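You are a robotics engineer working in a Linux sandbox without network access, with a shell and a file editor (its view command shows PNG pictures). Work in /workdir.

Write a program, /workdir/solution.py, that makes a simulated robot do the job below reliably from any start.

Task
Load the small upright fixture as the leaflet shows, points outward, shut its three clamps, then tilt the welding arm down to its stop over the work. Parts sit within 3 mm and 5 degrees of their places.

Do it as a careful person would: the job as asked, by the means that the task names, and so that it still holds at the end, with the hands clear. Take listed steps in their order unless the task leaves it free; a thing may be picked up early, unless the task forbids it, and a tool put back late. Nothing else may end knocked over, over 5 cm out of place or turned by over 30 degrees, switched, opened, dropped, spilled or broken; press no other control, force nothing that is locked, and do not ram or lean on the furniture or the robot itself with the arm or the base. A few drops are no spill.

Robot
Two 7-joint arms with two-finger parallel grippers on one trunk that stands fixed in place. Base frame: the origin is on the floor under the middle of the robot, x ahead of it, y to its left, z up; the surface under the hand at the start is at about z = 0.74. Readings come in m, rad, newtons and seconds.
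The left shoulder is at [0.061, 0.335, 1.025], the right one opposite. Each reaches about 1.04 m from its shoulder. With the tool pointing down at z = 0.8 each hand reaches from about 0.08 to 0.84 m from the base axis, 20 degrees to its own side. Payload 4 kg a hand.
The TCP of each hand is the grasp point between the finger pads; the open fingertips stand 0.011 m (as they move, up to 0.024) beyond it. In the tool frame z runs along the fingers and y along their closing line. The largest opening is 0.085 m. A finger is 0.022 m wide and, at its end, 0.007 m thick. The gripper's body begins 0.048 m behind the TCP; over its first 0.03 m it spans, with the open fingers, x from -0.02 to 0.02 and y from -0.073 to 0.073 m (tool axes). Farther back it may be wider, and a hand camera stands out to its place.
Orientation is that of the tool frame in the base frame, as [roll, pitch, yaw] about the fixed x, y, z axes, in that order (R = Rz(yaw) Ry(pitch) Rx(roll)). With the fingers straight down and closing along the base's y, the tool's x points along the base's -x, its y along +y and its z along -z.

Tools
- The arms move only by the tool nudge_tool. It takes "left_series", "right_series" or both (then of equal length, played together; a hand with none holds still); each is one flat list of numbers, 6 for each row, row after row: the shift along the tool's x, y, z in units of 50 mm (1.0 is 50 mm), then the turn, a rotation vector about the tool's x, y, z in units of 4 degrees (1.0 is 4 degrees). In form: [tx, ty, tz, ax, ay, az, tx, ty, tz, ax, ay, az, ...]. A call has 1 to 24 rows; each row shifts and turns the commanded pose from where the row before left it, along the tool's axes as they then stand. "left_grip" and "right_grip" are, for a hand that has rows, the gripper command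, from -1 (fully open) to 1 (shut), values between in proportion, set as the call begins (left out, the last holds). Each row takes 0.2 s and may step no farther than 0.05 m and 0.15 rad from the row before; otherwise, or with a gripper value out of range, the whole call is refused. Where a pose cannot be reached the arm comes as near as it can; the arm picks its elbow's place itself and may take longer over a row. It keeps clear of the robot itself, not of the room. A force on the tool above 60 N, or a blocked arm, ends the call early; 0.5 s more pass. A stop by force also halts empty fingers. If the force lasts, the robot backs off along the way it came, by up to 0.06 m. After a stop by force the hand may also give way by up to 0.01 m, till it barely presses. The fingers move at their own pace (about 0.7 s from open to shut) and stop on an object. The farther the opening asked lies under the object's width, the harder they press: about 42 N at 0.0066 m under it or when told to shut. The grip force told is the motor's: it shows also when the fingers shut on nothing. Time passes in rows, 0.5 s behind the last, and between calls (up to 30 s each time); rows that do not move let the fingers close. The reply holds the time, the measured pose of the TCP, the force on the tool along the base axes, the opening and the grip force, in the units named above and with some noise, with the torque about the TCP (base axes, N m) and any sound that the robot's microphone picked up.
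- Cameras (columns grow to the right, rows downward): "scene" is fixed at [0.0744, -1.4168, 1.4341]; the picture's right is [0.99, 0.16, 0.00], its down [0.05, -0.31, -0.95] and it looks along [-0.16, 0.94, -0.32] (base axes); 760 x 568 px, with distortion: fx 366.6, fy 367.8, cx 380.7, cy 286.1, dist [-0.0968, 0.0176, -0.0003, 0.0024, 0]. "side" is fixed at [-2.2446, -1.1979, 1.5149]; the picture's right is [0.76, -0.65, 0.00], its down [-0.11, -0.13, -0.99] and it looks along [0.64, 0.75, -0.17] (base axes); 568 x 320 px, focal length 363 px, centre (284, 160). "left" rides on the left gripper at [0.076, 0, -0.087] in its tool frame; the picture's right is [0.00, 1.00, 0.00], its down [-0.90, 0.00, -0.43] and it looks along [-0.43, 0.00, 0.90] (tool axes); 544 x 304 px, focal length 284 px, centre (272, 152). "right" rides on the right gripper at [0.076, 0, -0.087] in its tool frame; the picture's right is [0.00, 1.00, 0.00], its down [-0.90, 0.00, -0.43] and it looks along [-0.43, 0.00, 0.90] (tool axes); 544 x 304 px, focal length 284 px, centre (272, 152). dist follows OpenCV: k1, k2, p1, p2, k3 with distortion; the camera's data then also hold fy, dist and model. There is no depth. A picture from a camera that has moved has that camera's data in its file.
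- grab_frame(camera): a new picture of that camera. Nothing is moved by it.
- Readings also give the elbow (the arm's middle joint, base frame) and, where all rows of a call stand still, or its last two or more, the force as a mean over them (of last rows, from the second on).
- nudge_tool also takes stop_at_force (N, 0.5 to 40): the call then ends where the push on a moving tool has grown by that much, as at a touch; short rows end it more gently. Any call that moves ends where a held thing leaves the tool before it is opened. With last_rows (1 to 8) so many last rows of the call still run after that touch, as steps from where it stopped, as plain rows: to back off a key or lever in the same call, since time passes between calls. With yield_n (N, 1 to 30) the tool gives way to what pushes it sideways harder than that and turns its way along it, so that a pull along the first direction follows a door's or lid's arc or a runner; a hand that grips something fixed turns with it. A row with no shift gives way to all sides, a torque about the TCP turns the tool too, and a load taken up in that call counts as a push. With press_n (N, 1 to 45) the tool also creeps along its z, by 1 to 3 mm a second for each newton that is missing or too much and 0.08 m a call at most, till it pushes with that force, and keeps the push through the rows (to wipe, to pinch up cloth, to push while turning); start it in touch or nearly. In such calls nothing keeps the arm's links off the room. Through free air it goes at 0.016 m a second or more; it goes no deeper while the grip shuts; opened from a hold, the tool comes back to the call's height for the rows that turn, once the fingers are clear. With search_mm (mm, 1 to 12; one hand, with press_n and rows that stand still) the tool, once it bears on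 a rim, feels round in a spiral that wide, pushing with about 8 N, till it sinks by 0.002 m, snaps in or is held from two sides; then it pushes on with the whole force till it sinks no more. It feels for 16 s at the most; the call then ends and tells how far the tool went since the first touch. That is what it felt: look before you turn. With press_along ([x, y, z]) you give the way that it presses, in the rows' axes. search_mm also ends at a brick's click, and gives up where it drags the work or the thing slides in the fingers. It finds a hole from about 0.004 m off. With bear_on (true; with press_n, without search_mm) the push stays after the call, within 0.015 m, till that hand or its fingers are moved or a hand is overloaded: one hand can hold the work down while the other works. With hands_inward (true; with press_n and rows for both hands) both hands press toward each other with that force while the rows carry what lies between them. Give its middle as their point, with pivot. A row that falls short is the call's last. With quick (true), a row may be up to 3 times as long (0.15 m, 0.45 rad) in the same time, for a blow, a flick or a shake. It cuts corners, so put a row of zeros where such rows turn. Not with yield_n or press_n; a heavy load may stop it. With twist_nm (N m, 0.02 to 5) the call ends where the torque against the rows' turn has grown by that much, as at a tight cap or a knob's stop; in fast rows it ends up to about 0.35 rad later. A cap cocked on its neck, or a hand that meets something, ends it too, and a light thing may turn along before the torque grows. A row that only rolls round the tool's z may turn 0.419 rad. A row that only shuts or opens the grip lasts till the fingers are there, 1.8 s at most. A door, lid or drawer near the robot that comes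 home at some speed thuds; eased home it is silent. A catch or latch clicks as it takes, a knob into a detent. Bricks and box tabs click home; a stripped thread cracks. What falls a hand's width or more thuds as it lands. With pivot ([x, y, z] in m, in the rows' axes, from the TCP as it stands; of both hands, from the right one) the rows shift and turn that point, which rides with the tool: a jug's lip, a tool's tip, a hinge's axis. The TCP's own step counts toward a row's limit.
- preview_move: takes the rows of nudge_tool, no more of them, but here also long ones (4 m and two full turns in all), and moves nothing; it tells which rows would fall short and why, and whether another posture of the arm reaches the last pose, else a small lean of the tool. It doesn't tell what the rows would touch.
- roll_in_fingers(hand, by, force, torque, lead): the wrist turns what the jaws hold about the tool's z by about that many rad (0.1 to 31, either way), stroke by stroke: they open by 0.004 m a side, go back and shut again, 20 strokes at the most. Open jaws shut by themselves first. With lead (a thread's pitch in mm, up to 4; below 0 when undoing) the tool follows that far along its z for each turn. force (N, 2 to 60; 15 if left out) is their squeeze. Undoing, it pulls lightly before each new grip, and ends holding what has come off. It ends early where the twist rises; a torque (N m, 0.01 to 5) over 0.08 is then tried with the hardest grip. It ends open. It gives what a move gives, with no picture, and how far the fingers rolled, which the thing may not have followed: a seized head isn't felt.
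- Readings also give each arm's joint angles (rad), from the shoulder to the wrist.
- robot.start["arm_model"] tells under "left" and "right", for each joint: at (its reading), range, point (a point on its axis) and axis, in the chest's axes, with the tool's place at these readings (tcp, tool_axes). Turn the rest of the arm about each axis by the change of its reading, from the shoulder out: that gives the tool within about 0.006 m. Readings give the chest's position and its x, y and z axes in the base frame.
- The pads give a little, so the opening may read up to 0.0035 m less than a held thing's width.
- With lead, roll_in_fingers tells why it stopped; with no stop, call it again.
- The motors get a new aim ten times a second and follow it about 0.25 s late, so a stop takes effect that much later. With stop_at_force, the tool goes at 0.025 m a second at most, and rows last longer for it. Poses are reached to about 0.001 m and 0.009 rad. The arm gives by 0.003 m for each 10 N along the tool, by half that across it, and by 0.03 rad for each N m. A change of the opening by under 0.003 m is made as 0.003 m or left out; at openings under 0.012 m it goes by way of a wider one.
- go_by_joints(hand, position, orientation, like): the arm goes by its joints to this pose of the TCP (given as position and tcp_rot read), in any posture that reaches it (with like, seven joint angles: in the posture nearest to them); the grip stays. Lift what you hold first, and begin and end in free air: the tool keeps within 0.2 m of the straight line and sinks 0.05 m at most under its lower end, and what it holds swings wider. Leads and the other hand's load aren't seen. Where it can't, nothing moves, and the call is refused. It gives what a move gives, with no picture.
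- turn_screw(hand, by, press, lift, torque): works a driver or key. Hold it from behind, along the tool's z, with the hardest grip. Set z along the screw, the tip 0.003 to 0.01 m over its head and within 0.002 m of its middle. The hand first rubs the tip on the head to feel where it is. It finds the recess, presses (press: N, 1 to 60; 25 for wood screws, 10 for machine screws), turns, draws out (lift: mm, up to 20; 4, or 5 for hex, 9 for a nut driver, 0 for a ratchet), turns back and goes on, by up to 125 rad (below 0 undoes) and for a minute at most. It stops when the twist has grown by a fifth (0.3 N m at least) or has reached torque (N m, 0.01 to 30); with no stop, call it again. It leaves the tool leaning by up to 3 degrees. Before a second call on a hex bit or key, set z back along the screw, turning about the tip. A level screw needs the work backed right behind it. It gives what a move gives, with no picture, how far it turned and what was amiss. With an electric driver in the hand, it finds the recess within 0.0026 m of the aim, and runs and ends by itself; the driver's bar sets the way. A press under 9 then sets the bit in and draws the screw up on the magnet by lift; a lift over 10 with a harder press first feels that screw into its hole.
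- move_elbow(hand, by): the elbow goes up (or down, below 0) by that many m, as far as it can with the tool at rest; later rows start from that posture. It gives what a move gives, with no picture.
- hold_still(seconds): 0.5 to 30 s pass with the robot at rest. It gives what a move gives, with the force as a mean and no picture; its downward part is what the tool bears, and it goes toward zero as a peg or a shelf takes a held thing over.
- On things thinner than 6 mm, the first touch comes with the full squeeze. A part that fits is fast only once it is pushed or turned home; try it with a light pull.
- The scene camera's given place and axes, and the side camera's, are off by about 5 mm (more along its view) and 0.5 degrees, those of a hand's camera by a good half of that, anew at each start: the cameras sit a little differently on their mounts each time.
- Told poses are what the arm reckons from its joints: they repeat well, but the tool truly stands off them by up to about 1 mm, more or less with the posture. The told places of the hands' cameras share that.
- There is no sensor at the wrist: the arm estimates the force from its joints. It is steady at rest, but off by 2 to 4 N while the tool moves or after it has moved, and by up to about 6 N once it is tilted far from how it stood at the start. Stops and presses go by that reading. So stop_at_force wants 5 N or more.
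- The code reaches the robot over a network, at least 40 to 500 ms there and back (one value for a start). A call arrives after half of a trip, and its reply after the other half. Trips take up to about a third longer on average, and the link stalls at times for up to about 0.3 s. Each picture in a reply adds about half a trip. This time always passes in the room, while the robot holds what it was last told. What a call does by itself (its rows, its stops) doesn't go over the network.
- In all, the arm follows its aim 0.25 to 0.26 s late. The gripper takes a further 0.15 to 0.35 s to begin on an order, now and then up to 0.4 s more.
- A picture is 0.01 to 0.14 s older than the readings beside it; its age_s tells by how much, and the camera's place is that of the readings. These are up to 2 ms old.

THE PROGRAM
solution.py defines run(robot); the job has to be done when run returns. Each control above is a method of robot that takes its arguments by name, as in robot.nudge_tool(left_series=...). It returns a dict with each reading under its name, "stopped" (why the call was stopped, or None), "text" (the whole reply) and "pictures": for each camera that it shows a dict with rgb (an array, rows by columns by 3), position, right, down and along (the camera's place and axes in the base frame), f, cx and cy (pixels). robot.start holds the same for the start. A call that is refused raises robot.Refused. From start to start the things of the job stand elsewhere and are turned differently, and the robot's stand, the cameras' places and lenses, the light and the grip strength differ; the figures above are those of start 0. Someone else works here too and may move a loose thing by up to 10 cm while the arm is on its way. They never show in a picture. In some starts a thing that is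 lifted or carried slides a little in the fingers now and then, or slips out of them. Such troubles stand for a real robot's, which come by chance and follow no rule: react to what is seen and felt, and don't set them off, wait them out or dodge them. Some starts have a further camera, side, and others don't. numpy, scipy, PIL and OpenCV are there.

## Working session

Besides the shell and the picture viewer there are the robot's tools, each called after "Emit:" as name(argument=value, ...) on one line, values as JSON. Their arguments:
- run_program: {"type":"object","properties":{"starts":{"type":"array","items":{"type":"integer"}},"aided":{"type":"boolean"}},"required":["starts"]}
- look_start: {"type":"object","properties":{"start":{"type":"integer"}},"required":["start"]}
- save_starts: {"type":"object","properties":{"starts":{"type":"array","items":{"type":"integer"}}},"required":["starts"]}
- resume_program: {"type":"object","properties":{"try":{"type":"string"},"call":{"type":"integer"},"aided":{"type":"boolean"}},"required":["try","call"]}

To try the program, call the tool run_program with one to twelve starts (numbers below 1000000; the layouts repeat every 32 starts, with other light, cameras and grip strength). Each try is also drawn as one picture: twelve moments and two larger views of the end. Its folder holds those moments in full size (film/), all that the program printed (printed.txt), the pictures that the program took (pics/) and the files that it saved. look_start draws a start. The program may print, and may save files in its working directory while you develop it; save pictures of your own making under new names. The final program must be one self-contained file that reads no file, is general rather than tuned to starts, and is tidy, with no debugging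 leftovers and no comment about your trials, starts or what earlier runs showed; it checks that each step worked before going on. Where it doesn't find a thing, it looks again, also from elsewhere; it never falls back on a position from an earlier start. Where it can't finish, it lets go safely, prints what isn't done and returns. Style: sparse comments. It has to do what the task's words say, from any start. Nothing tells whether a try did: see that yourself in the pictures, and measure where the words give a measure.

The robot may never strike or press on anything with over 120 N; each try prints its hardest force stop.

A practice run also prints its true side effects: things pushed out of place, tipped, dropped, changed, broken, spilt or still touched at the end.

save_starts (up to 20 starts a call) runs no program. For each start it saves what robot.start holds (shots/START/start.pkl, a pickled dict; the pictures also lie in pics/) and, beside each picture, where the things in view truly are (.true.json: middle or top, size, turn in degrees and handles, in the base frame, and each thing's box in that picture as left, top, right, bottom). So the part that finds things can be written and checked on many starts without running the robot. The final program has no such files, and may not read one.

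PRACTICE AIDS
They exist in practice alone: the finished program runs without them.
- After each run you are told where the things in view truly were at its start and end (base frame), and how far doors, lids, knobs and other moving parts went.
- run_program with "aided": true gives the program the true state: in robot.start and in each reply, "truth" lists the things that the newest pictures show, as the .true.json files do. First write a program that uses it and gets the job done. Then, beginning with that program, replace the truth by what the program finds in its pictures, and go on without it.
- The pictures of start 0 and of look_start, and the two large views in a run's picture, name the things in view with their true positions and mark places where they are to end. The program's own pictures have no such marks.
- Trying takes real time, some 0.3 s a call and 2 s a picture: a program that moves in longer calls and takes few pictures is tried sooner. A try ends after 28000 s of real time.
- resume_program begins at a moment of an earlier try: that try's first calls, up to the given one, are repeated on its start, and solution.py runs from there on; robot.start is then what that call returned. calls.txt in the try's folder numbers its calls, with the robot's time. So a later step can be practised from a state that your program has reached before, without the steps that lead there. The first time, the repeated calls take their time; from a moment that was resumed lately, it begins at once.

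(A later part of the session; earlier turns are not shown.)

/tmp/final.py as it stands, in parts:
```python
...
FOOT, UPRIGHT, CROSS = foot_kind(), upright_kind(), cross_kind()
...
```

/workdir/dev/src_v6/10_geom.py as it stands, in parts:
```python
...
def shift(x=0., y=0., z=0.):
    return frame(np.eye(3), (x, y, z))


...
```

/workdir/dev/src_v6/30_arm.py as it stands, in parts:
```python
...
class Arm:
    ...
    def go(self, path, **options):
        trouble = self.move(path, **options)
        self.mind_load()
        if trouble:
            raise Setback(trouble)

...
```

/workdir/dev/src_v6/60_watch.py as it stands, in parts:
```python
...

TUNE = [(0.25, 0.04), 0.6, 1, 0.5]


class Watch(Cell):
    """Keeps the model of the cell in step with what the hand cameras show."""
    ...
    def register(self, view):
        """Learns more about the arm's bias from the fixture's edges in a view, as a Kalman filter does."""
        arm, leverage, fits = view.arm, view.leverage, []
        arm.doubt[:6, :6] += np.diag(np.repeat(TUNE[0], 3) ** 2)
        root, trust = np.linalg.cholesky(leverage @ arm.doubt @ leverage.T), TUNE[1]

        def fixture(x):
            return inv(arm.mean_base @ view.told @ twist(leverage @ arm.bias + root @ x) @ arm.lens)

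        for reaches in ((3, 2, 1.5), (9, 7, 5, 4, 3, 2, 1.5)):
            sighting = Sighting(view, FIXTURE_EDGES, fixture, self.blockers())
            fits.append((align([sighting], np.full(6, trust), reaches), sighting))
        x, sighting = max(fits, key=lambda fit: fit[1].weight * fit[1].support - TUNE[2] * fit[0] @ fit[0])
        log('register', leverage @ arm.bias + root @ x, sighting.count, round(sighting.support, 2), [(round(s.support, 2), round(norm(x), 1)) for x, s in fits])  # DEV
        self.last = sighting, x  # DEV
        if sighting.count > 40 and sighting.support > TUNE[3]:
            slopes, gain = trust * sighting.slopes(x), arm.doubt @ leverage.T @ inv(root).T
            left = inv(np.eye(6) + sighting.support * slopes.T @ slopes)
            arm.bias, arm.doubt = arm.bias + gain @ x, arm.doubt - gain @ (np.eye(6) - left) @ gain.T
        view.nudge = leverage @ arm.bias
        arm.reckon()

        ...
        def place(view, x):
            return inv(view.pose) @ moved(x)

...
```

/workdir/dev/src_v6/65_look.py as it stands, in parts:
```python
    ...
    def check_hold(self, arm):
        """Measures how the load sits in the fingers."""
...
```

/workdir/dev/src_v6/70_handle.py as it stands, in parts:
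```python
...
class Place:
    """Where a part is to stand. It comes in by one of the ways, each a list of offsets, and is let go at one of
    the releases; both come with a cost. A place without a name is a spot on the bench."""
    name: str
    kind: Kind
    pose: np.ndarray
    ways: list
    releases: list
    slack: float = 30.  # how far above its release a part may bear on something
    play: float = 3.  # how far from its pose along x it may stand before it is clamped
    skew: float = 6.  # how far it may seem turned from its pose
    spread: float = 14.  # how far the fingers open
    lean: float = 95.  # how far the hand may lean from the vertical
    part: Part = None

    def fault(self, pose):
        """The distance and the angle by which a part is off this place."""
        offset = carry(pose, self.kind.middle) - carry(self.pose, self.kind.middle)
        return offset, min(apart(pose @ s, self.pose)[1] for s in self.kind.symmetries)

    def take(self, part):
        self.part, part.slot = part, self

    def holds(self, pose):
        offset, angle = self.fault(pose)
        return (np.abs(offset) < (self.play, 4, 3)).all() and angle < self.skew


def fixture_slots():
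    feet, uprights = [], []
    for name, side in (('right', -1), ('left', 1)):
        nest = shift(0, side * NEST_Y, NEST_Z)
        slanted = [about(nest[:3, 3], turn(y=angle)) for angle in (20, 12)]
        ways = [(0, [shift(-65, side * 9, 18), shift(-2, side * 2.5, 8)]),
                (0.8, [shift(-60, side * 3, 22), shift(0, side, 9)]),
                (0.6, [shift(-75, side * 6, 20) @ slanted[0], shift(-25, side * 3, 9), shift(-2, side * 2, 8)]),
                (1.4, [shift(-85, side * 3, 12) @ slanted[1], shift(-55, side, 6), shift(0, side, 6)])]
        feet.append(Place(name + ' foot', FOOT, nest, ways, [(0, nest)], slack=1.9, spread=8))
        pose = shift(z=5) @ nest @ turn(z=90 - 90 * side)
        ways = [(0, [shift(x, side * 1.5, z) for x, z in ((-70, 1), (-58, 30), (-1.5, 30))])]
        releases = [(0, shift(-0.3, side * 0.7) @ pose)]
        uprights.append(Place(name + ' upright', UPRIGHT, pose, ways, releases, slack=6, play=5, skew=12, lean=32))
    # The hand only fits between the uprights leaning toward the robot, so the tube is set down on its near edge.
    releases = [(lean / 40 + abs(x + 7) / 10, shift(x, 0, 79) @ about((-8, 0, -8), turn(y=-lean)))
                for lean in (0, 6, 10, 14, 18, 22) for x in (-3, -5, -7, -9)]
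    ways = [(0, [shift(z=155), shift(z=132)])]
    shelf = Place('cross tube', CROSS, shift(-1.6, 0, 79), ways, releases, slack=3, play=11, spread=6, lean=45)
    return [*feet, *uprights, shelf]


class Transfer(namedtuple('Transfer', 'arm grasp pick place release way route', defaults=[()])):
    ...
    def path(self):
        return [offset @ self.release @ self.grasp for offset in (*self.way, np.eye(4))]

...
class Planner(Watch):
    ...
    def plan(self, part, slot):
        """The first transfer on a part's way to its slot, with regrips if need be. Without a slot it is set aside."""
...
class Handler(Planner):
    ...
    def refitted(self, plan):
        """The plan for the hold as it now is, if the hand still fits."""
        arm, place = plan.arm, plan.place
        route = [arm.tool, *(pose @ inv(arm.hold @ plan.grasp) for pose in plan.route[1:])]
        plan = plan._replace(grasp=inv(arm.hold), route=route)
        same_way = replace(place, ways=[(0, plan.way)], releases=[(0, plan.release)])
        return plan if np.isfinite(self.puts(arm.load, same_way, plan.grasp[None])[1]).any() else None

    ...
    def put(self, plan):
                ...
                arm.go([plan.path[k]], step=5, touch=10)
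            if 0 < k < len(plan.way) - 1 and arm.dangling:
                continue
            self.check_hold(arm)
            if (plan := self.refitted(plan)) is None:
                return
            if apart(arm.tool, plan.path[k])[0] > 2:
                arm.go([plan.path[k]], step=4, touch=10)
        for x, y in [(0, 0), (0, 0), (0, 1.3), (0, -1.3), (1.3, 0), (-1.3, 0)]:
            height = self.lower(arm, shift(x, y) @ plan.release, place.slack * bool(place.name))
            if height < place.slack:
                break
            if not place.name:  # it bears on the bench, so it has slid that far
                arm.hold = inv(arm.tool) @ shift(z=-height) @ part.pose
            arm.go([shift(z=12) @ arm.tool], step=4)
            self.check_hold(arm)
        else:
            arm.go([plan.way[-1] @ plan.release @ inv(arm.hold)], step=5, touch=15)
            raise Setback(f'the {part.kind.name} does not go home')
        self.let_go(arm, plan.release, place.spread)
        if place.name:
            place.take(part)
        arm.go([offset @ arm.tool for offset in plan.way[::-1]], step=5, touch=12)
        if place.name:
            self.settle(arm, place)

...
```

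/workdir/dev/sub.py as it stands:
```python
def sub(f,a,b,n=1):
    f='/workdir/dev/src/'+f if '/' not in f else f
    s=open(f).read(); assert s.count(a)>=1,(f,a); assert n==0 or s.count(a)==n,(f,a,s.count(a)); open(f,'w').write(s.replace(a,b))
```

```bash
cd /workdir; cat dev/src/65_look.py; cat dev/src/10_geom.py
```

```text
    def look(self, arm, points, distance, heading=0., like=None, then=(), but=None, elevation=68):
        """A picture of some points from about a distance and a heading, or with the hand turned about as in 'like';
        if possible in a posture that can go on through the poses in 'then'."""
        points = np.atleast_2d(points)
        middle, blockers, obstacles = points.mean(0), self.blockers(but), self.obstacles()
        wanted = [] if like is None else [(like @ arm.mount)[:3, :3]]
        wanted += [(turn(z=heading + a) @ turn(y=e - 65) @ DOWN @ arm.mount)[:3, :3]
                   for a in range(0, 360, 30) for e in (elevation, elevation - 17, elevation + 17)]
        options = []
        for axes, far in itertools.product(wanted, (1, 1.25, 0.85, 1.6, 2)):
            camera = frame(axes, middle) @ turn(x=-7) @ shift(z=-distance * far)
            seen = carry(inv(camera), points)
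            framed = (np.abs(seen[:, :2] / seen[:, 2:] - (0, -0.12)) < (0.85, 0.38)).all(1)
            seen = framed & ~hidden(points, camera[:3, 3], blockers)
            cost = apart(frame(axes), frame(wanted[0]))[1] / 90 + 2 * abs(far - 1) + 5 * (1 - seen.mean())
            options.append((cost, camera @ inv(arm.mount)))
        options.sort(key=lambda option: option[0])
        tools = (tool for _, tool in options if gaps((tool @ hand_boxes(round(OPEN)))[None], obstacles, 25)[0] >= 24
                 and self.postures(arm, [tool], planning=True))
        for tool in itertools.islice(tools, 3):
            try:
                self.travel(arm, [tool], then)
            except Setback:
                self.draw_back()
                continue
            if arm.width < OPEN - 3:
                arm.grip(OPEN)
            return self.snap(arm)
        raise NoWay('no place to look from')

    def look_with_either(self, points, distance, **options):
        """The same with the working hand or, if that cannot get there, with the other."""
        *others, last = sorted(self.arms_in_use, key=lambda arm: arm.parked)
        for arm in others:
            with suppress(NoWay):
                return self.look(arm, points, distance, **options)
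        return self.look(last, points, distance, **options)

    def find_fixture(self):
        """Ties both arms and their cameras to the fixture; returns the views that were taken for it."""
        views = [View(arm, self.robot.start['pictures'][arm.name]) for arm in self.arms]
        pose, score = spot_fixture(views, self.clamps)
        for yaw, arm in itertools.product((0, 30, -30), self.arms):
            if score > 0.65:
                break
            arm.move([arm.base @ shift(*arm.told[:2, 3], 1230) @ turn(z=yaw) @ DOWN])
            views.append(self.snap(arm))
            pose, score = spot_fixture(views, self.clamps)
        if score < 0.45:
            raise Missing('the fixture was not found')
        for arm in self.arms:
            arm.base = arm.mean_base = inv(pose) @ arm.base
        for arm in self.arms[::-1]:
            for k, (x, y, heading) in enumerate(((0, 60, 15), (60, 150, 75), (0, 0, 0), (0, 40, 40))):
                if not arm.calibrated:
                    with suppress(NoWay):
                        views.append(self.look(arm, (x, arm.side * y, 30), 440, -arm.side * heading))
                    if k:
                        self.calibrate(arm, [view for view in views if view.arm is arm])
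        self.arms_in_use = [arm for arm in self.arms if arm.calibrated]
        if not self.arms_in_use:
            raise Missing('the fixture could not be made out')
        return [view for view in views if view.arm.calibrated]

    def map_bench(self, views):
        """Marks where the bench is bare, but for the parts, and what else stands on it."""
        odd = []
        for view in views:
            known = self.open_pixels(view) & ~view.cover([carry(b, CORNERS) for p in self.parts for b in p.boxes()], 3)
            odd.append(np.where(np.abs(view.warm - view.arm.wood - 0.07) > 0.33, 1., -1.) * known)
        self.free = self.hull(views, odd, 0) < -0.5
        for part in self.parts:
            offsets = carry(inv(part.pose), BENCH_GRID.level(part.middle[2])) - part.kind.middle
            self.free |= (np.abs(offsets) < np.ptp(part.kind.points, axis=0) / 2 + 25).all(2)
        self.free &= on_bench(BENCH_GRID.points)
        tops = ((self.hull(views, odd, 18) > 0.4) & on_bench(BENCH_GRID.points)).astype(np.uint8)
        boxes = [BEYOND]
        for outline in cv2.findContours(cv2.morphologyEx(tops, cv2.MORPH_OPEN, np.ones((6, 6))), cv2.RETR_EXTERNAL,
                                        cv2.CHAIN_APPROX_SIMPLE)[0]:
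            columns, rows = outline[:, 0].T
            centre, (a, b), yaw = cv2.minAreaRect(BENCH_GRID.points[rows, columns].astype(np.float32))
            boxes.append(shift(*centre) @ turn(z=yaw) @ box(-a / 2 - 2, a / 2 + 2, -b / 2 - 2, b / 2 + 2, 0, 25))
        self.clutter = np.array(boxes)
        log('clutter', [(b[:2, 3].round(), norm(b[:3, :2], axis=0).round()) for b in boxes[1:]])  # DEV

    def missing(self):
        return [kind for kind, count in NEEDED.items() if sum(part.kind is kind for part in self.parts) < count]

    def adopt(self, parts):
        for part in parts:
            taken = np.concatenate([LEAFLETS, *(other.boxes() for other in self.parts)])
            if part.kind in self.missing() and gaps(part.boxes()[None], taken, 1)[0] > -4:
                self.parts.append(part)
                self.clutter = self.clutter[gaps(self.clutter, part.boxes(), 1) > -4]
                log('part', part.kind.name, pp(part.pose), log_truth(self, part))  # DEV

    def survey(self, views, stops, distance=400, elevation=68, within=np.inf):
        """Looks at some stops (x, y, heading) on the bench, and adds to the views, until all the parts have turned up
        within some distance of a stop."""
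        self.tag = 'survey'  # DEV
        for x, y, heading in stops:
            if self.missing():
                with suppress(NoWay):
                    views.append(self.look_with_either((x, y, 0), distance, heading=heading, elevation=elevation))
                    for some in (views, views[-1:])[len(views) < 2:]:
                        found = self.find_lying(some, self.missing())
                        self.adopt(part for part in found if norm(part.middle[:2] - (x, y)) < within)

    def find_parts(self, views):
        self.adopt(self.find_lying(views, self.missing()))
        self.survey(views, ROUND)
        for some in [views, *([view] for view in views)]:
            self.adopt(self.find_lying(some, self.missing(), 0.85))
        if self.missing():
            raise Missing(f'the {self.missing()[0].name} was not found')

    def find_again(self, lost, seats):
        """Looks for a part, first round where it was last and at some seats that it may have dropped into."""
        x, y, _ = lost.middle
        side = math.copysign(1, -y)
        rounds = (([(x, y, 0), (x, y, 70 * side)], 400, 68), ([(x, y, 30), (x, y, -30)], 320, 48),
                  ([(x + 80, y, 110 * side), (x, y, -70 * side)], 340, 60))
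        views = []
        for stops, distance, elevation in rounds:
            self.survey(views, stops, distance, elevation, 220)
            for part in self.find_astray(views[-3:], lost, seats) if views and self.missing() else ():
                self.adopt([part])
                try:
                    self.examine(part)
                except Setback:
                    self.parts = [other for other in self.parts if other is not part]
        try:
            self.find_parts(views)
        except Missing:  # it may lie where it has pushed another away
            self.parts = [part for part in self.parts if part.slot or part.middle[2] > 15]
            self.find_parts(views)

    def locate(self, part, views, reach, tilt=0.3, shade=0.3, glimpse=False, least=0.5):
        """Finds a part anew within reach of where it is thought to be; unless it is a glimpse, whichever way round.
        Tells how well the views bear it out."""
        kind, middle = part.kind, part.middle
        lying = not glimpse and not part.slot and middle[2] < 20
        metal = [self.metal(view) for view in views] if lying else None

        def silhouette(fit):
            return max(0, self.outline_match(kind, fit.pose, views, metal) - 0.85) if lying else 0

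        def merit(fit):
            loyalty = (2 + 8 * part.examined) * (apart(fit.pose, part.pose)[1] < 30)
            distance = norm(carry(fit.pose, kind.middle) - middle)
            return fit.evidence + 250 * silhouette(fit) + loyalty - 3 * distance / reach

        ways = [part.pose] if glimpse else ways_of(kind, part.pose)
        poses = np.concatenate([nearby(Part(kind, way), reach) for way in ways])
        borne, whole = sum(view.within(self.open_pixels(view, part)).scan(kind.edges, inv(view.pose) @ poses)
                           for view in views)
        spread = (reach / 4, reach / 4, tilt, tilt, tilt, reach / 4)
        fits = [self.fit_part(part, pose, views, spread, (4, 2.5, 1.5), shade)
                for pose in [part.pose, *leaders(poses, borne - whole / 2, kind.points, 10)]]
        fit = max(fits, key=merit)
        log('locate', kind.name, change(part.pose, fit.pose), round(fit.support, 2), round(fit.weight), [round(f.evidence) for f in fits], round(silhouette(fit), 2), end=' ')  # DEV
        part.pose = fit.pose
        log(pp(part.pose), log_truth(self, part))  # DEV
        sureness = fit.support + silhouette(fit)
        if fit.evidence < -3 if glimpse else sureness < least:
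            raise Lost(part)
        return sureness

    def inspect(self, arm, part, like, then):
        """Takes a good look at a loose part before the hand closes in on it."""
        self.tag = 'inspect ' + part.kind.name  # DEV
        view = self.look(arm, part.outline(), part.viewing_distance(), like=like, then=then, but=part)
        before = part.pose
        doubtful = self.locate(part, [view], 12, least=0.42) < 0.6
        if (doubtful or part.mitre_down or apart(before, part.pose)[1] > 30) and not part.examined:
            self.examine(part, view)

    def examine(self, part, *views):
        """Takes a close look at a part from two sides, without assuming that it lies level."""
        self.tag = 'examine ' + part.kind.name  # DEV
        look = partial(self.look_with_either, part.outline(), part.viewing_distance(), but=part, elevation=45)
        along = math.degrees(math.atan2(part.pose[1, 2], part.pose[0, 2]))
        headings = (along + 20, along + 200) if part.mitre_down else (25, -25)
        self.locate(part, [*views, *(look(heading=heading) for heading in headings)], 8, tilt=2, shade=0.7)
        part.examined = True

    def check_hold(self, arm):
        """Measures how the load sits in the fingers."""
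        arm.mind_load()
        self.tag = 'hold ' + arm.load.kind.name  # DEV
        before = arm.hold  # DEV
        arm.hold, arm.down = self.fit_hold(arm, self.snap(arm)), -arm.tool[2, :3]
        arm.load.pose = arm.tool @ arm.hold
        log('hold', (carry(arm.hold @ inv(before), PADS) - PADS), change(before, arm.hold)[3:], log_truth(self, arm.load))  # DEV
        arm.mind_load()

    @staticmethod
    def fit_hold(arm, view):
        """A load can slide downward between the pads and turn about their closing line."""
        kind, to_camera = arm.load.kind, inv(arm.mount @ arm.lens)

        def fitted(hold):
            sighting = Sighting(view, kind.edges, lambda x: to_camera @ about(PADS, twist(x)) @ hold, kind.shades, 0.7)
            x = align([sighting], (1.5, 0.3, 1.5, 0.3, 1.5, 0.3), (4, 3, 2, 1.5))
            return Match(about(PADS, twist(x)) @ hold, [sighting])

        def merit(fit):
            slide = carry(fit.pose @ inv(arm.hold), PADS) - PADS
            sunk, pivot = max(0, *downs @ slide), apart(arm.hold, fit.pose)[1]
            return fit.evidence - sunk / 5 - (slide @ slide - sunk ** 2) / 3 - pivot / 3 + 2 * (fit is fits[0])

        downs = unit(np.array([arm.down, -arm.tool[2, :3], arm.down - arm.tool[2, :3]]) * (1, 0, 1))
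        slides = np.array([down * slide + np.cross(down, (0, side, 0))
                           for down in downs for slide in np.arange(-3, 31, 1.5) for side in (-3.6, -1.8, 0, 1.8, 3.6)])
        pivots = np.arange(-24, 25, 2)
        turned = [about(PADS, turn(y=a)) @ arm.hold for a in pivots]
        holds = (np.array([shift(*slide) for slide in slides])[:, None] @ turned).reshape(-1, 4, 4)
        odds = np.add.outer(norm(slides, axis=1), 2 * np.abs(pivots)).ravel() / 200
        borne, whole = view.scan(kind.edges, to_camera @ holds)
        fits = [fitted(hold) for hold in [arm.hold, *leaders(holds, borne / (whole + 2) - odds, kind.points, 10, 3)]]
        log('   fits', [(round(merit(f)), round(f.support, 1)) for f in fits])  # DEV
        return max(fits, key=merit).pose

    def lever_angle(self, arm, lever):
        """Looks where a lever's coloured grip stands."""
        self.tag = 'after ' + lever.name  # DEV
        angles = np.arange(-15, lever.travel + 16)
        points = np.array([carry(lever.pose(a), [(lever.radius + r, 0, 0) for r in range(-9, 10, 3)]) for a in angles])
        view = self.look(arm, points[15:-15:8, 3], 170 + lever.radius, like=arm.tool, but=lever)
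        pixels = view.project(carry(inv(view.pose), points)).astype(np.float32)
        shown = cv2.remap(view.colour(lever.colour).astype(np.float32), pixels, None, cv2.INTER_LINEAR).mean(1)
        shown *= np.abs(angles - angles[shown.argmax()]) < 700 / lever.radius
        log('lever', lever.name, round(shown.max(), 2), np.average(angles, weights=shown + 1e-9).round(1), lever_now(self))  # DEV
        if shown.max() < 0.3:
            raise Setback(f'the {lever.name} is not to be seen')
        return float(np.average(angles, weights=shown).clip(0, lever.travel))
"""Loads the upright fixture, shuts its clamps and tilts the welding arm down.

Lengths are in mm, angles in degrees, poses are 4 x 4 matrices. The world frame is the fixture's:
origin on the bench between the nests, x toward the welding arm, y to the left, z up.
"""
import heapq
import itertools
import math
from collections import Counter, namedtuple
from contextlib import suppress
from copy import copy
from dataclasses import dataclass, replace
from functools import cached_property, lru_cache, partial

import cv2
import numpy as np
from numpy.linalg import inv, norm
from scipy.spatial import ConvexHull
from scipy.spatial.transform import Rotation


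class Setback(Exception):
    """A step did not work out; the job goes on from what a new look shows."""


class Lost(Setback):
    """A part is not where it was thought to be."""

    def __init__(self, part, how='is not where it was'):
        super().__init__(f'the {part.kind.name} {how}')
        self.part = part


class Missing(Exception):
    """A search has found nothing."""


class NoWay(Setback):
    """No motion was found for a step; nothing has been touched."""


SETBACKS = (Setback, ValueError, IndexError)  # the latter two come of a fit or a search with nothing to work on


# ---------------------------------------------------------------- geometry

CORNERS = np.array(list(itertools.product((-1., 1.), repeat=3)))


def unit(v):
    return v / np.maximum(norm(v, axis=-1, keepdims=True), 1e-9)


def frame(axes, origin=(0, 0, 0)):
    pose = np.eye(4)
    pose[:3, :3], pose[:3, 3] = axes, origin
    return pose


def shift(x=0., y=0., z=0.):
    return frame(np.eye(3), (x, y, z))


def twist(v):
    return frame(cv2.Rodrigues(np.radians(np.array(v[3:6], float)))[0], v[:3])


def turn(x=0., y=0., z=0.):
    return twist((0, 0, 0, x, y, z))


def about(point, rotation):
    return shift(*point) @ rotation @ inv(shift(*point))


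def change(a, b):
    """Shift and rotation vector from pose a to pose b, in a's axes."""
    d = inv(a) @ b
    return np.r_[d[:3, 3], Rotation.from_matrix(d[:3, :3]).as_rotvec(degrees=True)]


def roll_pitch_yaw(pose):
    yaw = math.atan2(pose[1, 0], pose[0, 0])
    rest = turn(z=-math.degrees(yaw)) @ pose
    return [math.atan2(-rest[1, 2], rest[1, 1]), math.atan2(-rest[2, 0], rest[0, 0]), yaw]


def apart(a, b):
    d = change(a, b)
    return norm(d[:3]), norm(d[3:])


def carry(pose, points):
    return np.asarray(points, float) @ pose[:3, :3].T + pose[:3, 3]


def dense(path, step, angle):
    """The poses along a path, at most step and angle apart."""
    poses = [path[0]]
    for a, b in zip(path, path[1:]):
        d = change(a, b)
        n = max(1, int(np.ceil(max(norm(d[:3]) / step, norm(d[3:]) / angle) - 1e-6)))
        poses += [a @ twist(d * k / n) for k in range(1, n + 1)]
    return np.array(poses)


def straightened(path):
    """A path without the poses at which it just goes on as before."""
    bends = [b for a, b, c in zip(path, path[1:], path[2:]) if norm(change(a, b) - change(b, c)) > 0.01]
    return path[:1] + bends + path[1:][-1:]


def box(x0, x1, y0, y1, z0, z1):
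    """A box is the matrix that maps the cube CORNERS onto it."""
    low, high = np.array([x0, y0, z0]), np.array([x1, y1, z1])
    return frame(np.diag(np.abs(high - low) / 2), (low + high) / 2)


def rod(a, b, wide, thick=None):
    a, b = np.asarray(a, float), np.asarray(b, float)
    side = unit(np.cross(b - a, (1, 1e-4, 1e-3)))
    rods = np.zeros(a.shape[:-1] + (4, 4))
    rods[..., :3, :] = np.stack([np.cross(side, unit(b - a)) * wide, side * (thick or wide),
                                 (b - a) / 2, (a + b) / 2], -1)
    rods[..., 3, 3] = 1
    return rods


def gaps(boxes, others, reach):
    """For each row of boxes, its least separation from the others, capped at reach."""
    flat = boxes.reshape(-1, 4, 4)
    size, other_size = np.abs(flat[:, :3, :3]).sum(2) + reach, np.abs(others[:, :3, :3]).sum(2)
    near = np.ones((len(flat), len(others)), bool)
    for k in range(3):
        near &= np.abs(flat[:, k, 3, None] - others[:, k, 3]) < size[:, k, None] + other_size[:, k]
    i, j = np.nonzero(near)
    a, b = flat[i, :3, :3], others[j, :3, :3]
    u, v = unit(a.transpose(0, 2, 1)), unit(b.transpose(0, 2, 1))
    axes = unit(np.concatenate([u, v, np.cross(u[:, :, None], v[:, None]).reshape(-1, 9, 3) + 1e-7], 1))
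    between = np.abs(axes @ (flat[i, :3, 3:] - others[j, :3, 3:]))[..., 0]
    least = np.full(len(flat), float(reach))
    np.minimum.at(least, i, (between - np.abs(axes @ a).sum(2) - np.abs(axes @ b).sum(2)).max(1))
    return least.reshape(len(boxes), -1).min(1)


def lowest(boxes):
    """For each row of boxes, the height of its lowest corner."""
    return (boxes[..., 2, 3] - np.abs(boxes[..., 2, :3]).sum(-1)).min(-1)


def hidden(points, eye, boxes, skin=0.8):
    """Which points the boxes, shrunk by skin, hide from the eye."""
    to_cube = inv(boxes)
    start = np.einsum('bij,pj->pbi', to_cube[:, :3, :3], points) + to_cube[:, :3, 3]
    ray = to_cube[:, :3, :3] @ eye + to_cube[:, :3, 3] - start + 1e-9
    half = np.maximum(1 - skin / norm(boxes[:, :3, :3], axis=1), 0.2)
    a, b = (-half - start) / ray, (half - start) / ray
    return (np.minimum(a, b).max(2).clip(0, None) < np.maximum(a, b).min(2).clip(None, 1)).any(1)


def edges_of(vertices):
    """A convex solid's edges: two ends, two face normals, and (shows as an outline, shows as a crease, slack)."""
    vertices = np.array(vertices, float)
    hull = ConvexHull(vertices)
    normals = hull.equations[:, :3]
    return np.array([[*vertices[np.intersect1d(hull.simplices[i], hull.simplices[j])], normals[i], normals[j],
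                      (1, normals[i] @ normals[j] < 0.5, 0)]
                     for i in range(len(normals)) for j in hull.neighbors[i]
                     if j < i and normals[i] @ normals[j] < 0.999])


def line_edges(corners, normal, slack=0.):
    """The edges along a run of corners, which show from the side that the normal points to."""
    return np.array([[a, b, normal, normal, (0, 1, slack)] for a, b in zip(corners, corners[1:])], float)


def box_edges(boxes):
    return np.concatenate([edges_of(carry(b, CORNERS)) for b in boxes])
```

```bash
cd /workdir; cat dev/src/20_model.py; cat dev/src/25_parts.py; cat dev/puts.py
```

```text
# ---------------------------------------------------------------- the hand

DOWN = turn(y=180)
OPEN, CLEAR = 85., 22.
PADS = np.array([0., 0, 13])


def backed(tool, distance):
    return tool @ shift(z=-distance)


def tip(width):
    """How far the fingertips stand beyond the TCP at an opening."""
    return 23.9 - 0.93 * (56.94 - np.sqrt(57.15 ** 2 - (width / 2 - 4.9) ** 2))


@lru_cache(None)
def hand_boxes(width):
    t, h, k = tip(width), width / 2, width / OPEN
    finger = [box(-11, 11, h, h + 7.5, t - 38, t), box(-11, 11, h, h + 14, t - 38, t - 6),
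              box(-14, 14, h, h + 22, t - 55, t - 38), rod((0, h + 8, t - 45), (0, 13, -80), 20, 6),
              rod((0, h + 17 + 6 * k, t - 48), (0, 55 + 11 * k, -66 - 20 * k), 14, 8)]
    body = [box(-20, 20, -44, 44, -100, -48), box(-52, -30, -19, 19, -117, -80),
            box(35, 66, -6, 6, -122, -98), rod((73.1, 0, -86), (84.8, 0, -106.8), 13.5, 15),
            box(35, 73, -46, 46, -160, -134), box(-25, 25, -55, 55, -195, -155)]
    wrist = [turn(z=a) @ box(-41, 41, -17, 17, -300, -92) for a in (0, 45, 90, 135)]
    return np.array(finger + [turn(z=180) @ b for b in finger] + body + wrist)


PAD_OUTLINES = ([(11, 44.25, -25.9), (11, 49.5, -25.9), (11, 49.5, 8.3), (11, 44.25, 8.3), (11, 44.25, -25.9)],
                [(9.3, 42.5, 10.8), (-10.5, 42.5, 10.8), (-10.5, 42.5, -20)])
PAD_EDGES = np.concatenate([line_edges(np.multiply(corners, (1, side, 1)), (1, 0, -1))
                            for side in (1, -1) for corners in PAD_OUTLINES])


# ---------------------------------------------------------------- the fixture

MIRROR = np.diag([1., -1, 1, 1])
NEST_Y, NEST_Z = 75.2, 29.8


def both(boxes):
    return list(boxes) + [MIRROR @ b for b in boxes]


BARS = both([shift(y=NEST_Y) @ turn(z=a) @ box(26.2, 32.2, -18, 18, NEST_Z, 33.2) for a in (0, 90, 180, 270)])
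STOPS = both([box(9, 18.9, 57.3, 62.35, 124.5, 178.8)]) + [box(8.4, 18.3, -27.9, 27.9, 69, 84.5)]
PLATES = both([box(-32, 32, NEST_Y - 32, NEST_Y + 32, 25, NEST_Z), box(13.6, 19, 57.4, 167.7, 124.5, 178.4),
               box(19.9, 40.7, 125.2, 145.05, 6.7, 178.3)]) + [
    box(-39.7, 54.9, -169.9, 169.9, 0, 6.7), box(-89.6, 19, -27.5, 27.5, 64, 69),
    box(56, 155.3, -30.1, 54.8, 0, 5.9)]
FITTINGS = both([box(-8, 14, 114, 158, 143, 161), box(10, 14, 114, 130, 136, 168), box(-4, 6, 99, 114, 147, 157),
                 box(-12, 12, NEST_Y - 12, NEST_Y + 12, 6.7, 25)]) + [
    box(-84, -41, -9, 9, 69, 92), box(-56, -41, -16, 16, 69, 73), box(-41, -23.5, -5, 5, 77, 87),
    box(-46, -20, -12, 12, 6.7, 64), box(105, 145, -14, 44, 5.9, 102)]
FIXTURE = np.array(BARS + STOPS + PLATES + FITTINGS)
FIXTURE_EDGES = box_edges(BARS + STOPS + PLATES)
BENCH = box(-900, 900, -1200, 1200, -100, 0)
BENCH_TOP = (-159, 420, -303, 470)
BEYOND = box(-200, 250, 480, 900, 0, 100)
LEAFLETS = np.array([box(253, 600, -232, 232, 118, 136), rod((280, 0, 130), (466, 0, 409), 16, 224),
                     box(270, 900, 250, 1200, 0, 330), *both([box(253, 600, 208, 227, 0, 120)])])


def on_bench(points):
    return ((points[..., :2] > BENCH_TOP[::2]) & (points[..., :2] < BENCH_TOP[1::2])).all(-1)


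def brink(points):
    """How far points lie from the bench's open edges."""
    return (points[..., :2] - BENCH_TOP[::2]).min(-1)


class Lever:
    """A handle that swings about the z axis of its hinge; its x axis points to the grip when it is open."""

    def __init__(self, name, colour, hinge, radius, travel, boxes):
        self.name, self.colour, self.hinge, self.radius, self.travel = name, colour, hinge, radius, travel
        self.shape, self.angle, self.home = np.array(boxes), 0., False

    def pose(self, angle):
        return self.hinge @ turn(z=angle)

    def grip(self, angle):
        return carry(self.pose(angle), (self.radius, 0, 0))

    def boxes(self):
        return self.pose(self.angle) @ self.shape


def clamp_levers():
    shape = [box(0, 30, -4.5, 4.5, -3.5, 3.5), box(29, 61, -5, 5, -5, 5), box(35, 55, -7, 7, -7, 7)]
    left = shift(-3.5, 148.5, 152) @ turn(z=201.7) @ turn(x=180)
    right = shift(-3.5, -148.5, 152) @ turn(z=158.3)
    middle = shift(-73.5, 0, 87) @ turn(x=90) @ turn(z=67.6)
    return [Lever(name + ' clamp', 'red', hinge, 45, 98, shape)
            for name, hinge in (('left', left), ('right', right), ('middle', middle))]


def welding_arm():
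    hinge = shift(125, 8, 85) @ turn(x=90) @ turn(z=90)
    shape = [box(116, 134, -1, 17, 85, 245), box(108, 142, -9, 25, 236, 270), box(114, 136, -3, 19, 268, 317),
             rod((112, -1, 242), (52, -51, 188), 11), rod((135, 15, 250), (172, 38, 272), 11),
             rod((172, 40, 272), (150, 42, 90), 12)]
    return Lever('welding arm', 'orange', hinge, 208, 50, inv(hinge) @ np.array(shape))
# ---------------------------------------------------------------- the parts

class Kind:
    """A part's shape, its symmetries, the ways it can rest on the bench and the ways to take hold of it.
    ways_round are turns of it that look much alike."""

    def __init__(self, name, width, solids, boxes, symmetries, rests, grasps, edges=None, ways_round=(np.eye(4),)):
        self.name, self.width, self.solids = name, width, [np.array(s, float) for s in solids]
        self.edges = np.concatenate([edges_of(s) for s in solids]) if edges is None else edges
        self.points = np.concatenate(self.solids)
        self.middle = (self.points.min(0) + self.points.max(0)) / 2
        self.boxes, self.symmetries, self.rests, self.ways_round = np.array(boxes), symmetries, rests, ways_round
        self.shades = self.boxes[:len(solids) * (len(solids) > 1)]
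        self.grasps = [(cost, pose @ shift(z=-tip(width))) for cost, pose in grasps]

    def every_grasp(self, more=()):
        """The costs and the poses of its grasps, and some more, under each of its symmetries."""
        costs, poses = zip(*[(cost, s @ pose) for s in self.symmetries for cost, pose in (*more, *self.grasps)])
        return np.array(costs), np.array(poses)


class Part:
    def __init__(self, kind, pose):
        self.kind, self.pose, self.slot, self.examined = kind, pose, None, False

    @property
    def middle(self):
        return carry(self.pose, self.kind.middle)

    @property
    def mitre_down(self):
        """An upright that lies so shows two square ends from above."""
        return self.kind is UPRIGHT and self.pose[2, 1] > 0.7

    def boxes(self):
        return self.pose @ self.kind.boxes

    def outline(self):
        """Points that a good picture of it takes in."""
        return carry(self.pose, np.unique(self.kind.points.round(-1), axis=0) * 0.9 + 0.1 * self.kind.middle)

    def viewing_distance(self):
        return 170 + 0.6 * np.ptp(self.outline(), axis=0).max()


def ways_of(kind, pose):
    """The poses that look much like this one, but for those that stand on the point."""
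    return [pose @ way for way in kind.ways_round if (pose @ way)[2, 2] > -0.5]


def nearby(part, reach):
    """The poses of a part that is pushed up to so far and turned a little."""
    offsets = np.arange(-reach, reach + 1, 2)
    places = part.middle * (1, 1, 0) + [(x, y, 0) for x in offsets for y in offsets]
    return strewn(shift(*-part.middle[:2]) @ part.pose, places, offsets[np.abs(offsets) < 9])


def propped(kind, place):
    """The poses of a part that lies about at a place with one side raised on something."""
    ways, step, tilts = ((0, 22, 45, 67), 90, (11, 22, 33, 44)) if kind is FOOT else ((0,), 180, (5, 10, 15, 20))
    places, yaws = Grid(-16, 17, -16, 17, 4).level(0).reshape(-1, 3), np.add.outer(range(0, 360, step), (-6, 0, 6))
    poses = [turn(z=-way) @ turn(y=tilt) @ turn(z=way) @ rest for way in ways for tilt in tilts for rest in kind.rests]
    return place @ np.concatenate([strewn(shift(z=-carry(pose, kind.points)[:, 2].min()) @ pose, places, yaws.ravel())
                                   for pose in poses])


def strewn(pose, places, yaws):
    poses = np.tile([turn(z=yaw) @ pose for yaw in yaws], (len(places), 1, 1, 1))
    poses[..., :3, 3] += places[:, None]
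    return poses.reshape(-1, 4, 4)


def square(half, z):
    return [(a * half, b * half, z) for a in (-1, 1) for b in (-1, 1)]


def tube(half, bore, low, high, slope, placed=np.eye(4)):
    """The corners and the edges of a square tube with rounded corners whose upper end is cut at a slope."""
    def at(x, y, upper):
        return carry(placed, (x, y, high + slope * y if upper else low))

    sides = [turn(z=a)[:2, :2] for a in (0, 90, 180, 270, 0)]
    solid = [at(*side @ (half, y * half), upper) for side in sides[:4] for y in (-0.81, 0.81) for upper in (0, 1)]
    edges = [edges_of(solid)]
    edges[0][:, 4, 2] = np.where(norm(edges[0][:, 0] - edges[0][:, 1], axis=1) > 50, 1.2, 0.25)
    for side, y in itertools.product(sides[:4], (-0.85, 0.85)):
        border = [at(*side @ (half - 0.2, y * half), upper) for upper in (0, 1)]
        edges.append(line_edges(border, placed[:3, :2] @ side[:, 0], 1.2))
    for upper, normal in enumerate(((0, 0, -1), (0, -slope, 1))):
        edges.append(line_edges([at(*side @ (bore, bore), upper) for side in sides], placed[:3, :3] @ normal, 0.25))
    return solid, np.concatenate(edges)


def corner_rise(lean):
    """How far the middle of a leaning fingertip stands above its lowest corner."""
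    return 11 * abs(np.sin(np.radians(lean)))


def foot_kind():
    grasps = [(max(-lean, 2.5 * lean) / 100 + 2 * (lean < -50),
               shift(lean / 8, 0, 6.8 + corner_rise(lean)) @ turn(y=-lean) @ DOWN)
              for lean in (-64, -56, -50, -45, -40, -32, -22, -11, 0, 11, 22)]
    return Kind('foot', 18.4, [square(25, 0) + square(25, 5), square(9.2, 5) + square(9.2, 18.7) + square(7, 22)],
                [box(-25, 25, -25, 25, 0, 5), box(-9.2, 9.2, -9.2, 9.2, 5, 22)],
                [turn(z=a) for a in (0, 90, 180, 270)], [np.eye(4)], grasps)


def upright_kind():
    solid, edges = tube(12.5, 9.3, 0, 171.3, 1)
    grasps = [(abs(lean) / 60, turn(z=a) @ shift(lean / 8 - 6, 0, 138) @ turn(y=-lean) @ DOWN)
              for a in (0, 180) for lean in (0, 12, 24)]
    for a, lean, z, flip in itertools.product((0, 90, 180, 270), (50, 62, 75, 90, 108, 126),
                                              (55, 80, 105, 130, 146), (0, 180)):
        grasps.append((abs(z - 105) / 60 + abs(lean - 62) / 80 + flip / 600, turn(z=a)
                       @ shift(10 - corner_rise(90 - lean), 0, z) @ turn(y=-lean) @ DOWN @ turn(z=flip)))
    ways_round = [about((0, 0, 86), turn(x=b)) @ turn(z=a) for a in (0, 180, 90, 270) for b in (0, 180)]
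    lying = [shift(-86, 0, 12.5) @ turn(y=90) @ way for way in ways_round]
    boxes = [box(-12.5, 12.5, y, 12.5, low, high) for y, low, high in ((-12.5, 0, 160), (-5, 160, 173), (4, 173, 185))]
    return Kind('upright', 25, [solid], boxes, [np.eye(4)], lying, grasps, edges, ways_round)


def cross_kind():
    solid, edges = tube(10, 7.7, -62, 62, 0, turn(x=90))
    grasps = [(abs(y) / 100 + abs(lean) / 60 + (z > -5) * 0.2,
               shift(0, y, z + corner_rise(lean)) @ turn(x=lean) @ turn(z=90) @ DOWN)
              for y in (-50, -40, -32, -24, 0, 24, 36, 50) for lean in (-30, -22, -15, -8, 0, 8, 15, 22, 30)
              for z in (-7.5, -2)]
    return Kind('cross tube', 20, [solid], [box(-10, 10, -62, 62, -10, 10)],
                [turn(y=a) @ turn(z=b) for a in (0, 90, 180, 270) for b in (0, 180)],
                [shift(z=10) @ turn(z=90)], grasps, edges)


FOOT, UPRIGHT, CROSS = foot_kind(), upright_kind(), cross_kind()
NEEDED = {FOOT: 2, UPRIGHT: 2, CROSS: 1}


def dangles(kind, hold):
    """Whether it is an upright held by its top. That topples if it drops clear of the fingers."""
    return kind is UPRIGHT and hold[2, 2] < -0.8

import sys,re,glob
import numpy as np
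rows=[]
for run in sys.argv[1:]:
  for f in sorted(glob.glob(f'/workdir/runs/{run}_*/log.txt')):
    L=open(f).read().split('\n'); cur=None
    for l in L:
        if l.startswith(('PUT','PICK','SETBACK')):
            if cur and cur['low']: rows.append(cur)
            cur=None
            m=re.match(r'PUT (\w+) upright (\w+) (\w+) upright',l)
            if m: cur=dict(f=f.split('/')[3],side=m[1],err=None,low=[],piv=[],errs=[])
        elif cur is not None:
            if l.startswith('hold '):
                v=[np.array(x.split(),float) for x in re.findall(r'\[([^\]]*)\]',l)]
                if len(v)>2:
                    if not cur['low']: cur['err']=v[2]
                    else: cur['piv'].append(v[1][1]); cur['errs'].append(v[2])
            elif l.startswith('lowered'): cur['low'].append(float(l.split()[-1]))
    if cur and cur['low']: rows.append(cur)
rows=[r for r in rows if r['err'] is not None]
print(len(rows),'puts; first-try fails',sum(len(r['low'])>1 for r in rows))
E=np.array([r['err'][:2]*(1,1 if r['side']=='left' else -1) for r in rows]); ok=np.array([len(r['low'])==1 for r in rows])
print('mean',E.mean(0).round(2),'sd',E.std(0).round(2))
for a in np.arange(-4,3,.5):
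    m=(E[:,0]>=a)&(E[:,0]<a+.5); my=(E[:,1]>=a)&(E[:,1]<a+.5); print(a,'x:',m.sum(),(m&~ok).sum(),' y:',my.sum(),(my&~ok).sum())
for r in rows:
    if len(r['low'])>1: print(r['f'],r['side'],r['err'],np.round(r['low']),np.round(r['piv']))
```

```bash
cd /workdir; cat > /tmp/e.py <<'EOF'
import sys; sys.path.insert(0,'/workdir/dev')
from sub import sub
sub('60_watch.py','''

TUNE = [(0.25, 0.04), 0.6, 1, 0.5]
''','')
sub('60_watch.py','np.repeat(TUNE[0], 3)','np.repeat((0.25, 0.04), 3)')
sub('60_watch.py','leverage.T), TUNE[1]','leverage.T), 0.6')
sub('60_watch.py','- TUNE[2] * fit[0] @ fit[0]','- fit[0] @ fit[0]')
sub('60_watch.py','> TUNE[3]','> 0.5')
sub('70_handle.py','shift(-0.3, side * 0.7) @ pose','shift(-0.9, side * 0.7) @ pose')
sub('70_handle.py','''        for x, y in [(0, 0), (0, 0), (0, 1.3), (0, -1.3), (1.3, 0), (-1.3, 0)]:
''','''        for x, y in place.tries:
''')
sub('70_handle.py','''            arm.go([shift(z=12) @ arm.tool], step=4)
            self.check_hold(arm)
''','''            arm.go([shift(z=12) @ arm.tool], step=4)
            self.check_hold(arm)
            if self.refitted(plan) is None:
                break
''')
EOF
sed -n 1,12p dev/src/60_watch.py; grep -n "def drive" -A32 dev/src/50_plan.py; grep -n "def exits" -A40 dev/src/50_plan.py
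```

```text
# ---------------------------------------------------------------- finding things

BENCH_GRID = Grid(-260, 460, -380, 500, 2)
ROUND = [(-90, -90, 0), (-90, 110, 0), (110, -150, 90), (110, 260, -70), (150, -60, 150), (260, 280, 0),
         (150, 120, -140), (-90, 0, 80), (-90, 0, -80), (280, -150, 60), (-60, 300, 0), (-60, -220, 0)]


TUNE = [(0.25, 0.04), 0.6, 1, 0.5]


class Watch(Cell):
    """Keeps the model of the cell in step with what the hand cameras show."""
208:    def drive(self, arm, poses):
209-        """Follows some poses, feeling its way wherever they run close to something.
210-        The grip on a dangling load is checked once that has been raised, lest it be dragged along."""
211-        obstacles, near = (self.obstacles()[:-1], 10) if arm.load is None else (self.obstacles(), 14)
212-        legs = [(b, gaps(dense([a, b], 10, 3)[:, None] @ arm.boxes(), obstacles, 15).min() < near,
213-                 arm.dangling and b[2, 3] > a[2, 3] + 1) for a, b in zip(poses, poses[1:]) if max(apart(a, b)) > 0.1]
214-        for (tight, _), group in itertools.groupby(legs, key=lambda leg: leg[1:]):
215-            path = [leg[0] for leg in group]
216-            if tight:
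217-                arm.go(path, step=10, touch=16)
218-            else:
219-                arm.go(path, step=32 if arm.load is None else 6 if arm.dangling else 20)
220-
221-    def travel(self, arm, path, then=()):
222-        """Brings an empty hand to the start of a path, in a posture that can follow it and, if possible, go on."""
223-        self.park(self.other(arm))
224-        self.arrive(arm, [*path, *then] if then and self.postures(arm, [*path, *then]) else path)
225-
226-    def arrive(self, arm, path):
227-        for _ in range(6):
228-            postures = self.postures(arm, path)
229-            route = postures and self.route(arm, arm.joints[None], arm.tool, path)
230-            log('   route', route and (round(route.cost, 2), round(route.strain, 2), len(route.poses)), postures and round(postures[0][0], 2))  # DEV
231-            awkward = postures and (not route or route.strain > postures[0][0] + 1)
232-            if awkward and (swing := self.swing_over(arm, path, postures)):
233-                way_out, stops, way_in = swing
234-                self.drive(arm, way_out)
235-                if all(arm.swing(stop) for stop in stops):
236-                    return self.drive(arm, way_in)
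237-            elif route:
238-                return self.drive(arm, route.poses)
239-            else:
240-                break
243:    def exits(self, arm, q, pose, obstacles, boxes):
244-        """Ways for the hand's boxes from a pose, held in posture q, out into free air, with their last postures."""
245-        least = min(4, gaps((pose @ boxes)[None], obstacles, 9)[0] - 1)
246-        margin = min(0.05, arm.chain.margin(q) - 0.02)
247-        links = min(10, gaps(arm.links(q[None])[1], obstacles, 15)[0] - 3)
248-        heap, seen, found = [(0, 0, 0, [pose], q)], set(), []
249-        while heap and len(seen) < 900:
250-            _, _, cost, way, q = heapq.heappop(heap)
251-            here = way[-1]
252-            if gaps((here @ boxes)[None], obstacles, 30)[0] >= 29 and all(apart(here, end)[0] > 70 for end in found):
253-                found.append(here)
254-                yield straightened(way), q
255-            steps = [shift(*d) for d in (*np.eye(3) * 25, *np.eye(3)[:2] * -25, here[:3, 2] * -25)]
256-            if here[2, 2] > -0.97:
257-                steps.append(about(here[:3, 3], turn(*10 * unit(np.cross(here[:3, 2], (0, 0, -1))))))
258-            for step in steps:
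259-                poses = dense([here, step @ here], 7, 2.6)[1:]
260-                key = (*(poses[-1, :3, 3] / 15).round(), round(20 * poses[-1, 2, 2]))
261-                gap = gaps(poses[:, None] @ boxes, obstacles, 30) if key not in seen else None
262-                if gap is None or gap.min() < least or not self.in_reach(arm, poses[-1:]):
263-                    continue
264-                seen.add(key)
265-                path, miss = arm.chain.follow(q[None], inv(arm.base) @ poses[1::2])
266-                end = path[:, -1]
267-                if (miss[0] < 0.004 and arm.chain.margin(end)[0] > margin
268-                        and gaps(arm.links(end)[1], obstacles, 15)[0] > links):
269-                    total = cost + 1 + 2 * np.mean((1 - gap / 30) ** 3)
270-                    heapq.heappush(heap, (total + (30 - gap[-1]) / 8, len(seen), total, way + [poses[-1]], end[0]))
271-
272-    def swing_over(self, arm, path, postures):
273-        """A change of posture: the way out into free air, the stops for the joints, and the way in to the path."""
274-        obstacles, boxes = self.surroundings(arm), arm.boxes()
275-        ways_out = list(itertools.islice(self.exits(arm, arm.joints, arm.tool, obstacles, boxes), 3))
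276-        for _, posture in postures[:5]:
277-            for way_in, goal in itertools.islice(self.exits(arm, posture, path[0], obstacles, boxes), 2):
278-                for way_out, q in ways_out:
279-                    stops = self.joint_path(arm, q, goal, obstacles)
280-                    if stops is not None:
281-                        return way_out, stops, way_in[::-1]
282-        return None
283-
```

```bash
cd /workdir; cat > /tmp/e.py <<'EOF'
import sys; sys.path.insert(0,'/workdir/dev')
from sub import sub
sub('60_watch.py','''

TUNE = [(0.25, 0.04), 0.6, 1, 0.5]
''','')
sub('60_watch.py','np.repeat(TUNE[0], 3)','np.repeat((0.25, 0.04), 3)')
sub('60_watch.py','leverage.T), TUNE[1]','leverage.T), 0.6')
sub('60_watch.py','- TUNE[2] * fit[0] @ fit[0]','- fit[0] @ fit[0]')
sub('60_watch.py','> TUNE[3]','> 0.5')
sub('60_watch.py','''        self.last = sighting, x  # DEV
''','')
sub('70_handle.py','shift(-0.3, side * 0.7) @ pose','shift(-0.9, side * 0.7) @ pose')
sub('70_handle.py','''        for x, y in [(0, 0), (0, 0), (0, 1.3), (0, -1.3), (1.3, 0), (-1.3, 0)]:
''','''        for x, y in place.tries:
''')
sub('70_handle.py','''            arm.go([shift(z=12) @ arm.tool], step=4)
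            self.check_hold(arm)
''','''            arm.go([shift(z=12) @ arm.tool], step=4)
            self.check_hold(arm)
            if self.refitted(plan) is None:
                self.failures.append((arm, plan.path[-1]))
                return
''')
sub('70_handle.py','''    part: Part = None
''','''    tries: tuple = ((0, 0), (0, 0), (0, 1.3), (0, -1.3), (1.3, 0), (-1.3, 0))  # offsets at which it is lowered in turn
    part: Part = None
''')
sub('70_handle.py','''        uprights.append(Place(name + ' upright', UPRIGHT, pose, ways, releases, slack=6, play=5, skew=12, lean=32))
''','''        tries = (0, 0), (-1.5, 0), (-3, 0), (0, 0), (-1, 1.3), (-1, -1.3), (1.5, 0)
        uprights.append(Place(name + ' upright', UPRIGHT, pose, ways, releases, slack=6, play=5, skew=12, lean=32,
                              tries=tries))
''')
EOF
python /tmp/e.py; sed -n 1,12p dev/src/60_watch.py; python dev/build.py final out=/tmp/final.py; python dev/lint.py /tmp/final.py; python dev/build.py; wc -l solution.py /tmp/final.py
```

```text
# ---------------------------------------------------------------- finding things

BENCH_GRID = Grid(-260, 460, -380, 500, 2)
ROUND = [(-90, -90, 0), (-90, 110, 0), (110, -150, 90), (110, 260, -70), (150, -60, 150), (260, 280, 0),
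         (150, 120, -140), (-90, 0, 80), (-90, 0, -80), (280, -150, 60), (-60, 300, 0), (-60, -220, 0)]


class Watch(Cell):
    """Keeps the model of the cell in step with what the hand cameras show."""

    def __init__(self, robot):
        super().__init__(robot)
/tmp/final.py 2328 lines
once: []
undefined: set()
attrs never read: set()
long: 0
/workdir/solution.py 2438 lines
  2438 solution.py
  2328 /tmp/final.py
  4766 total
```

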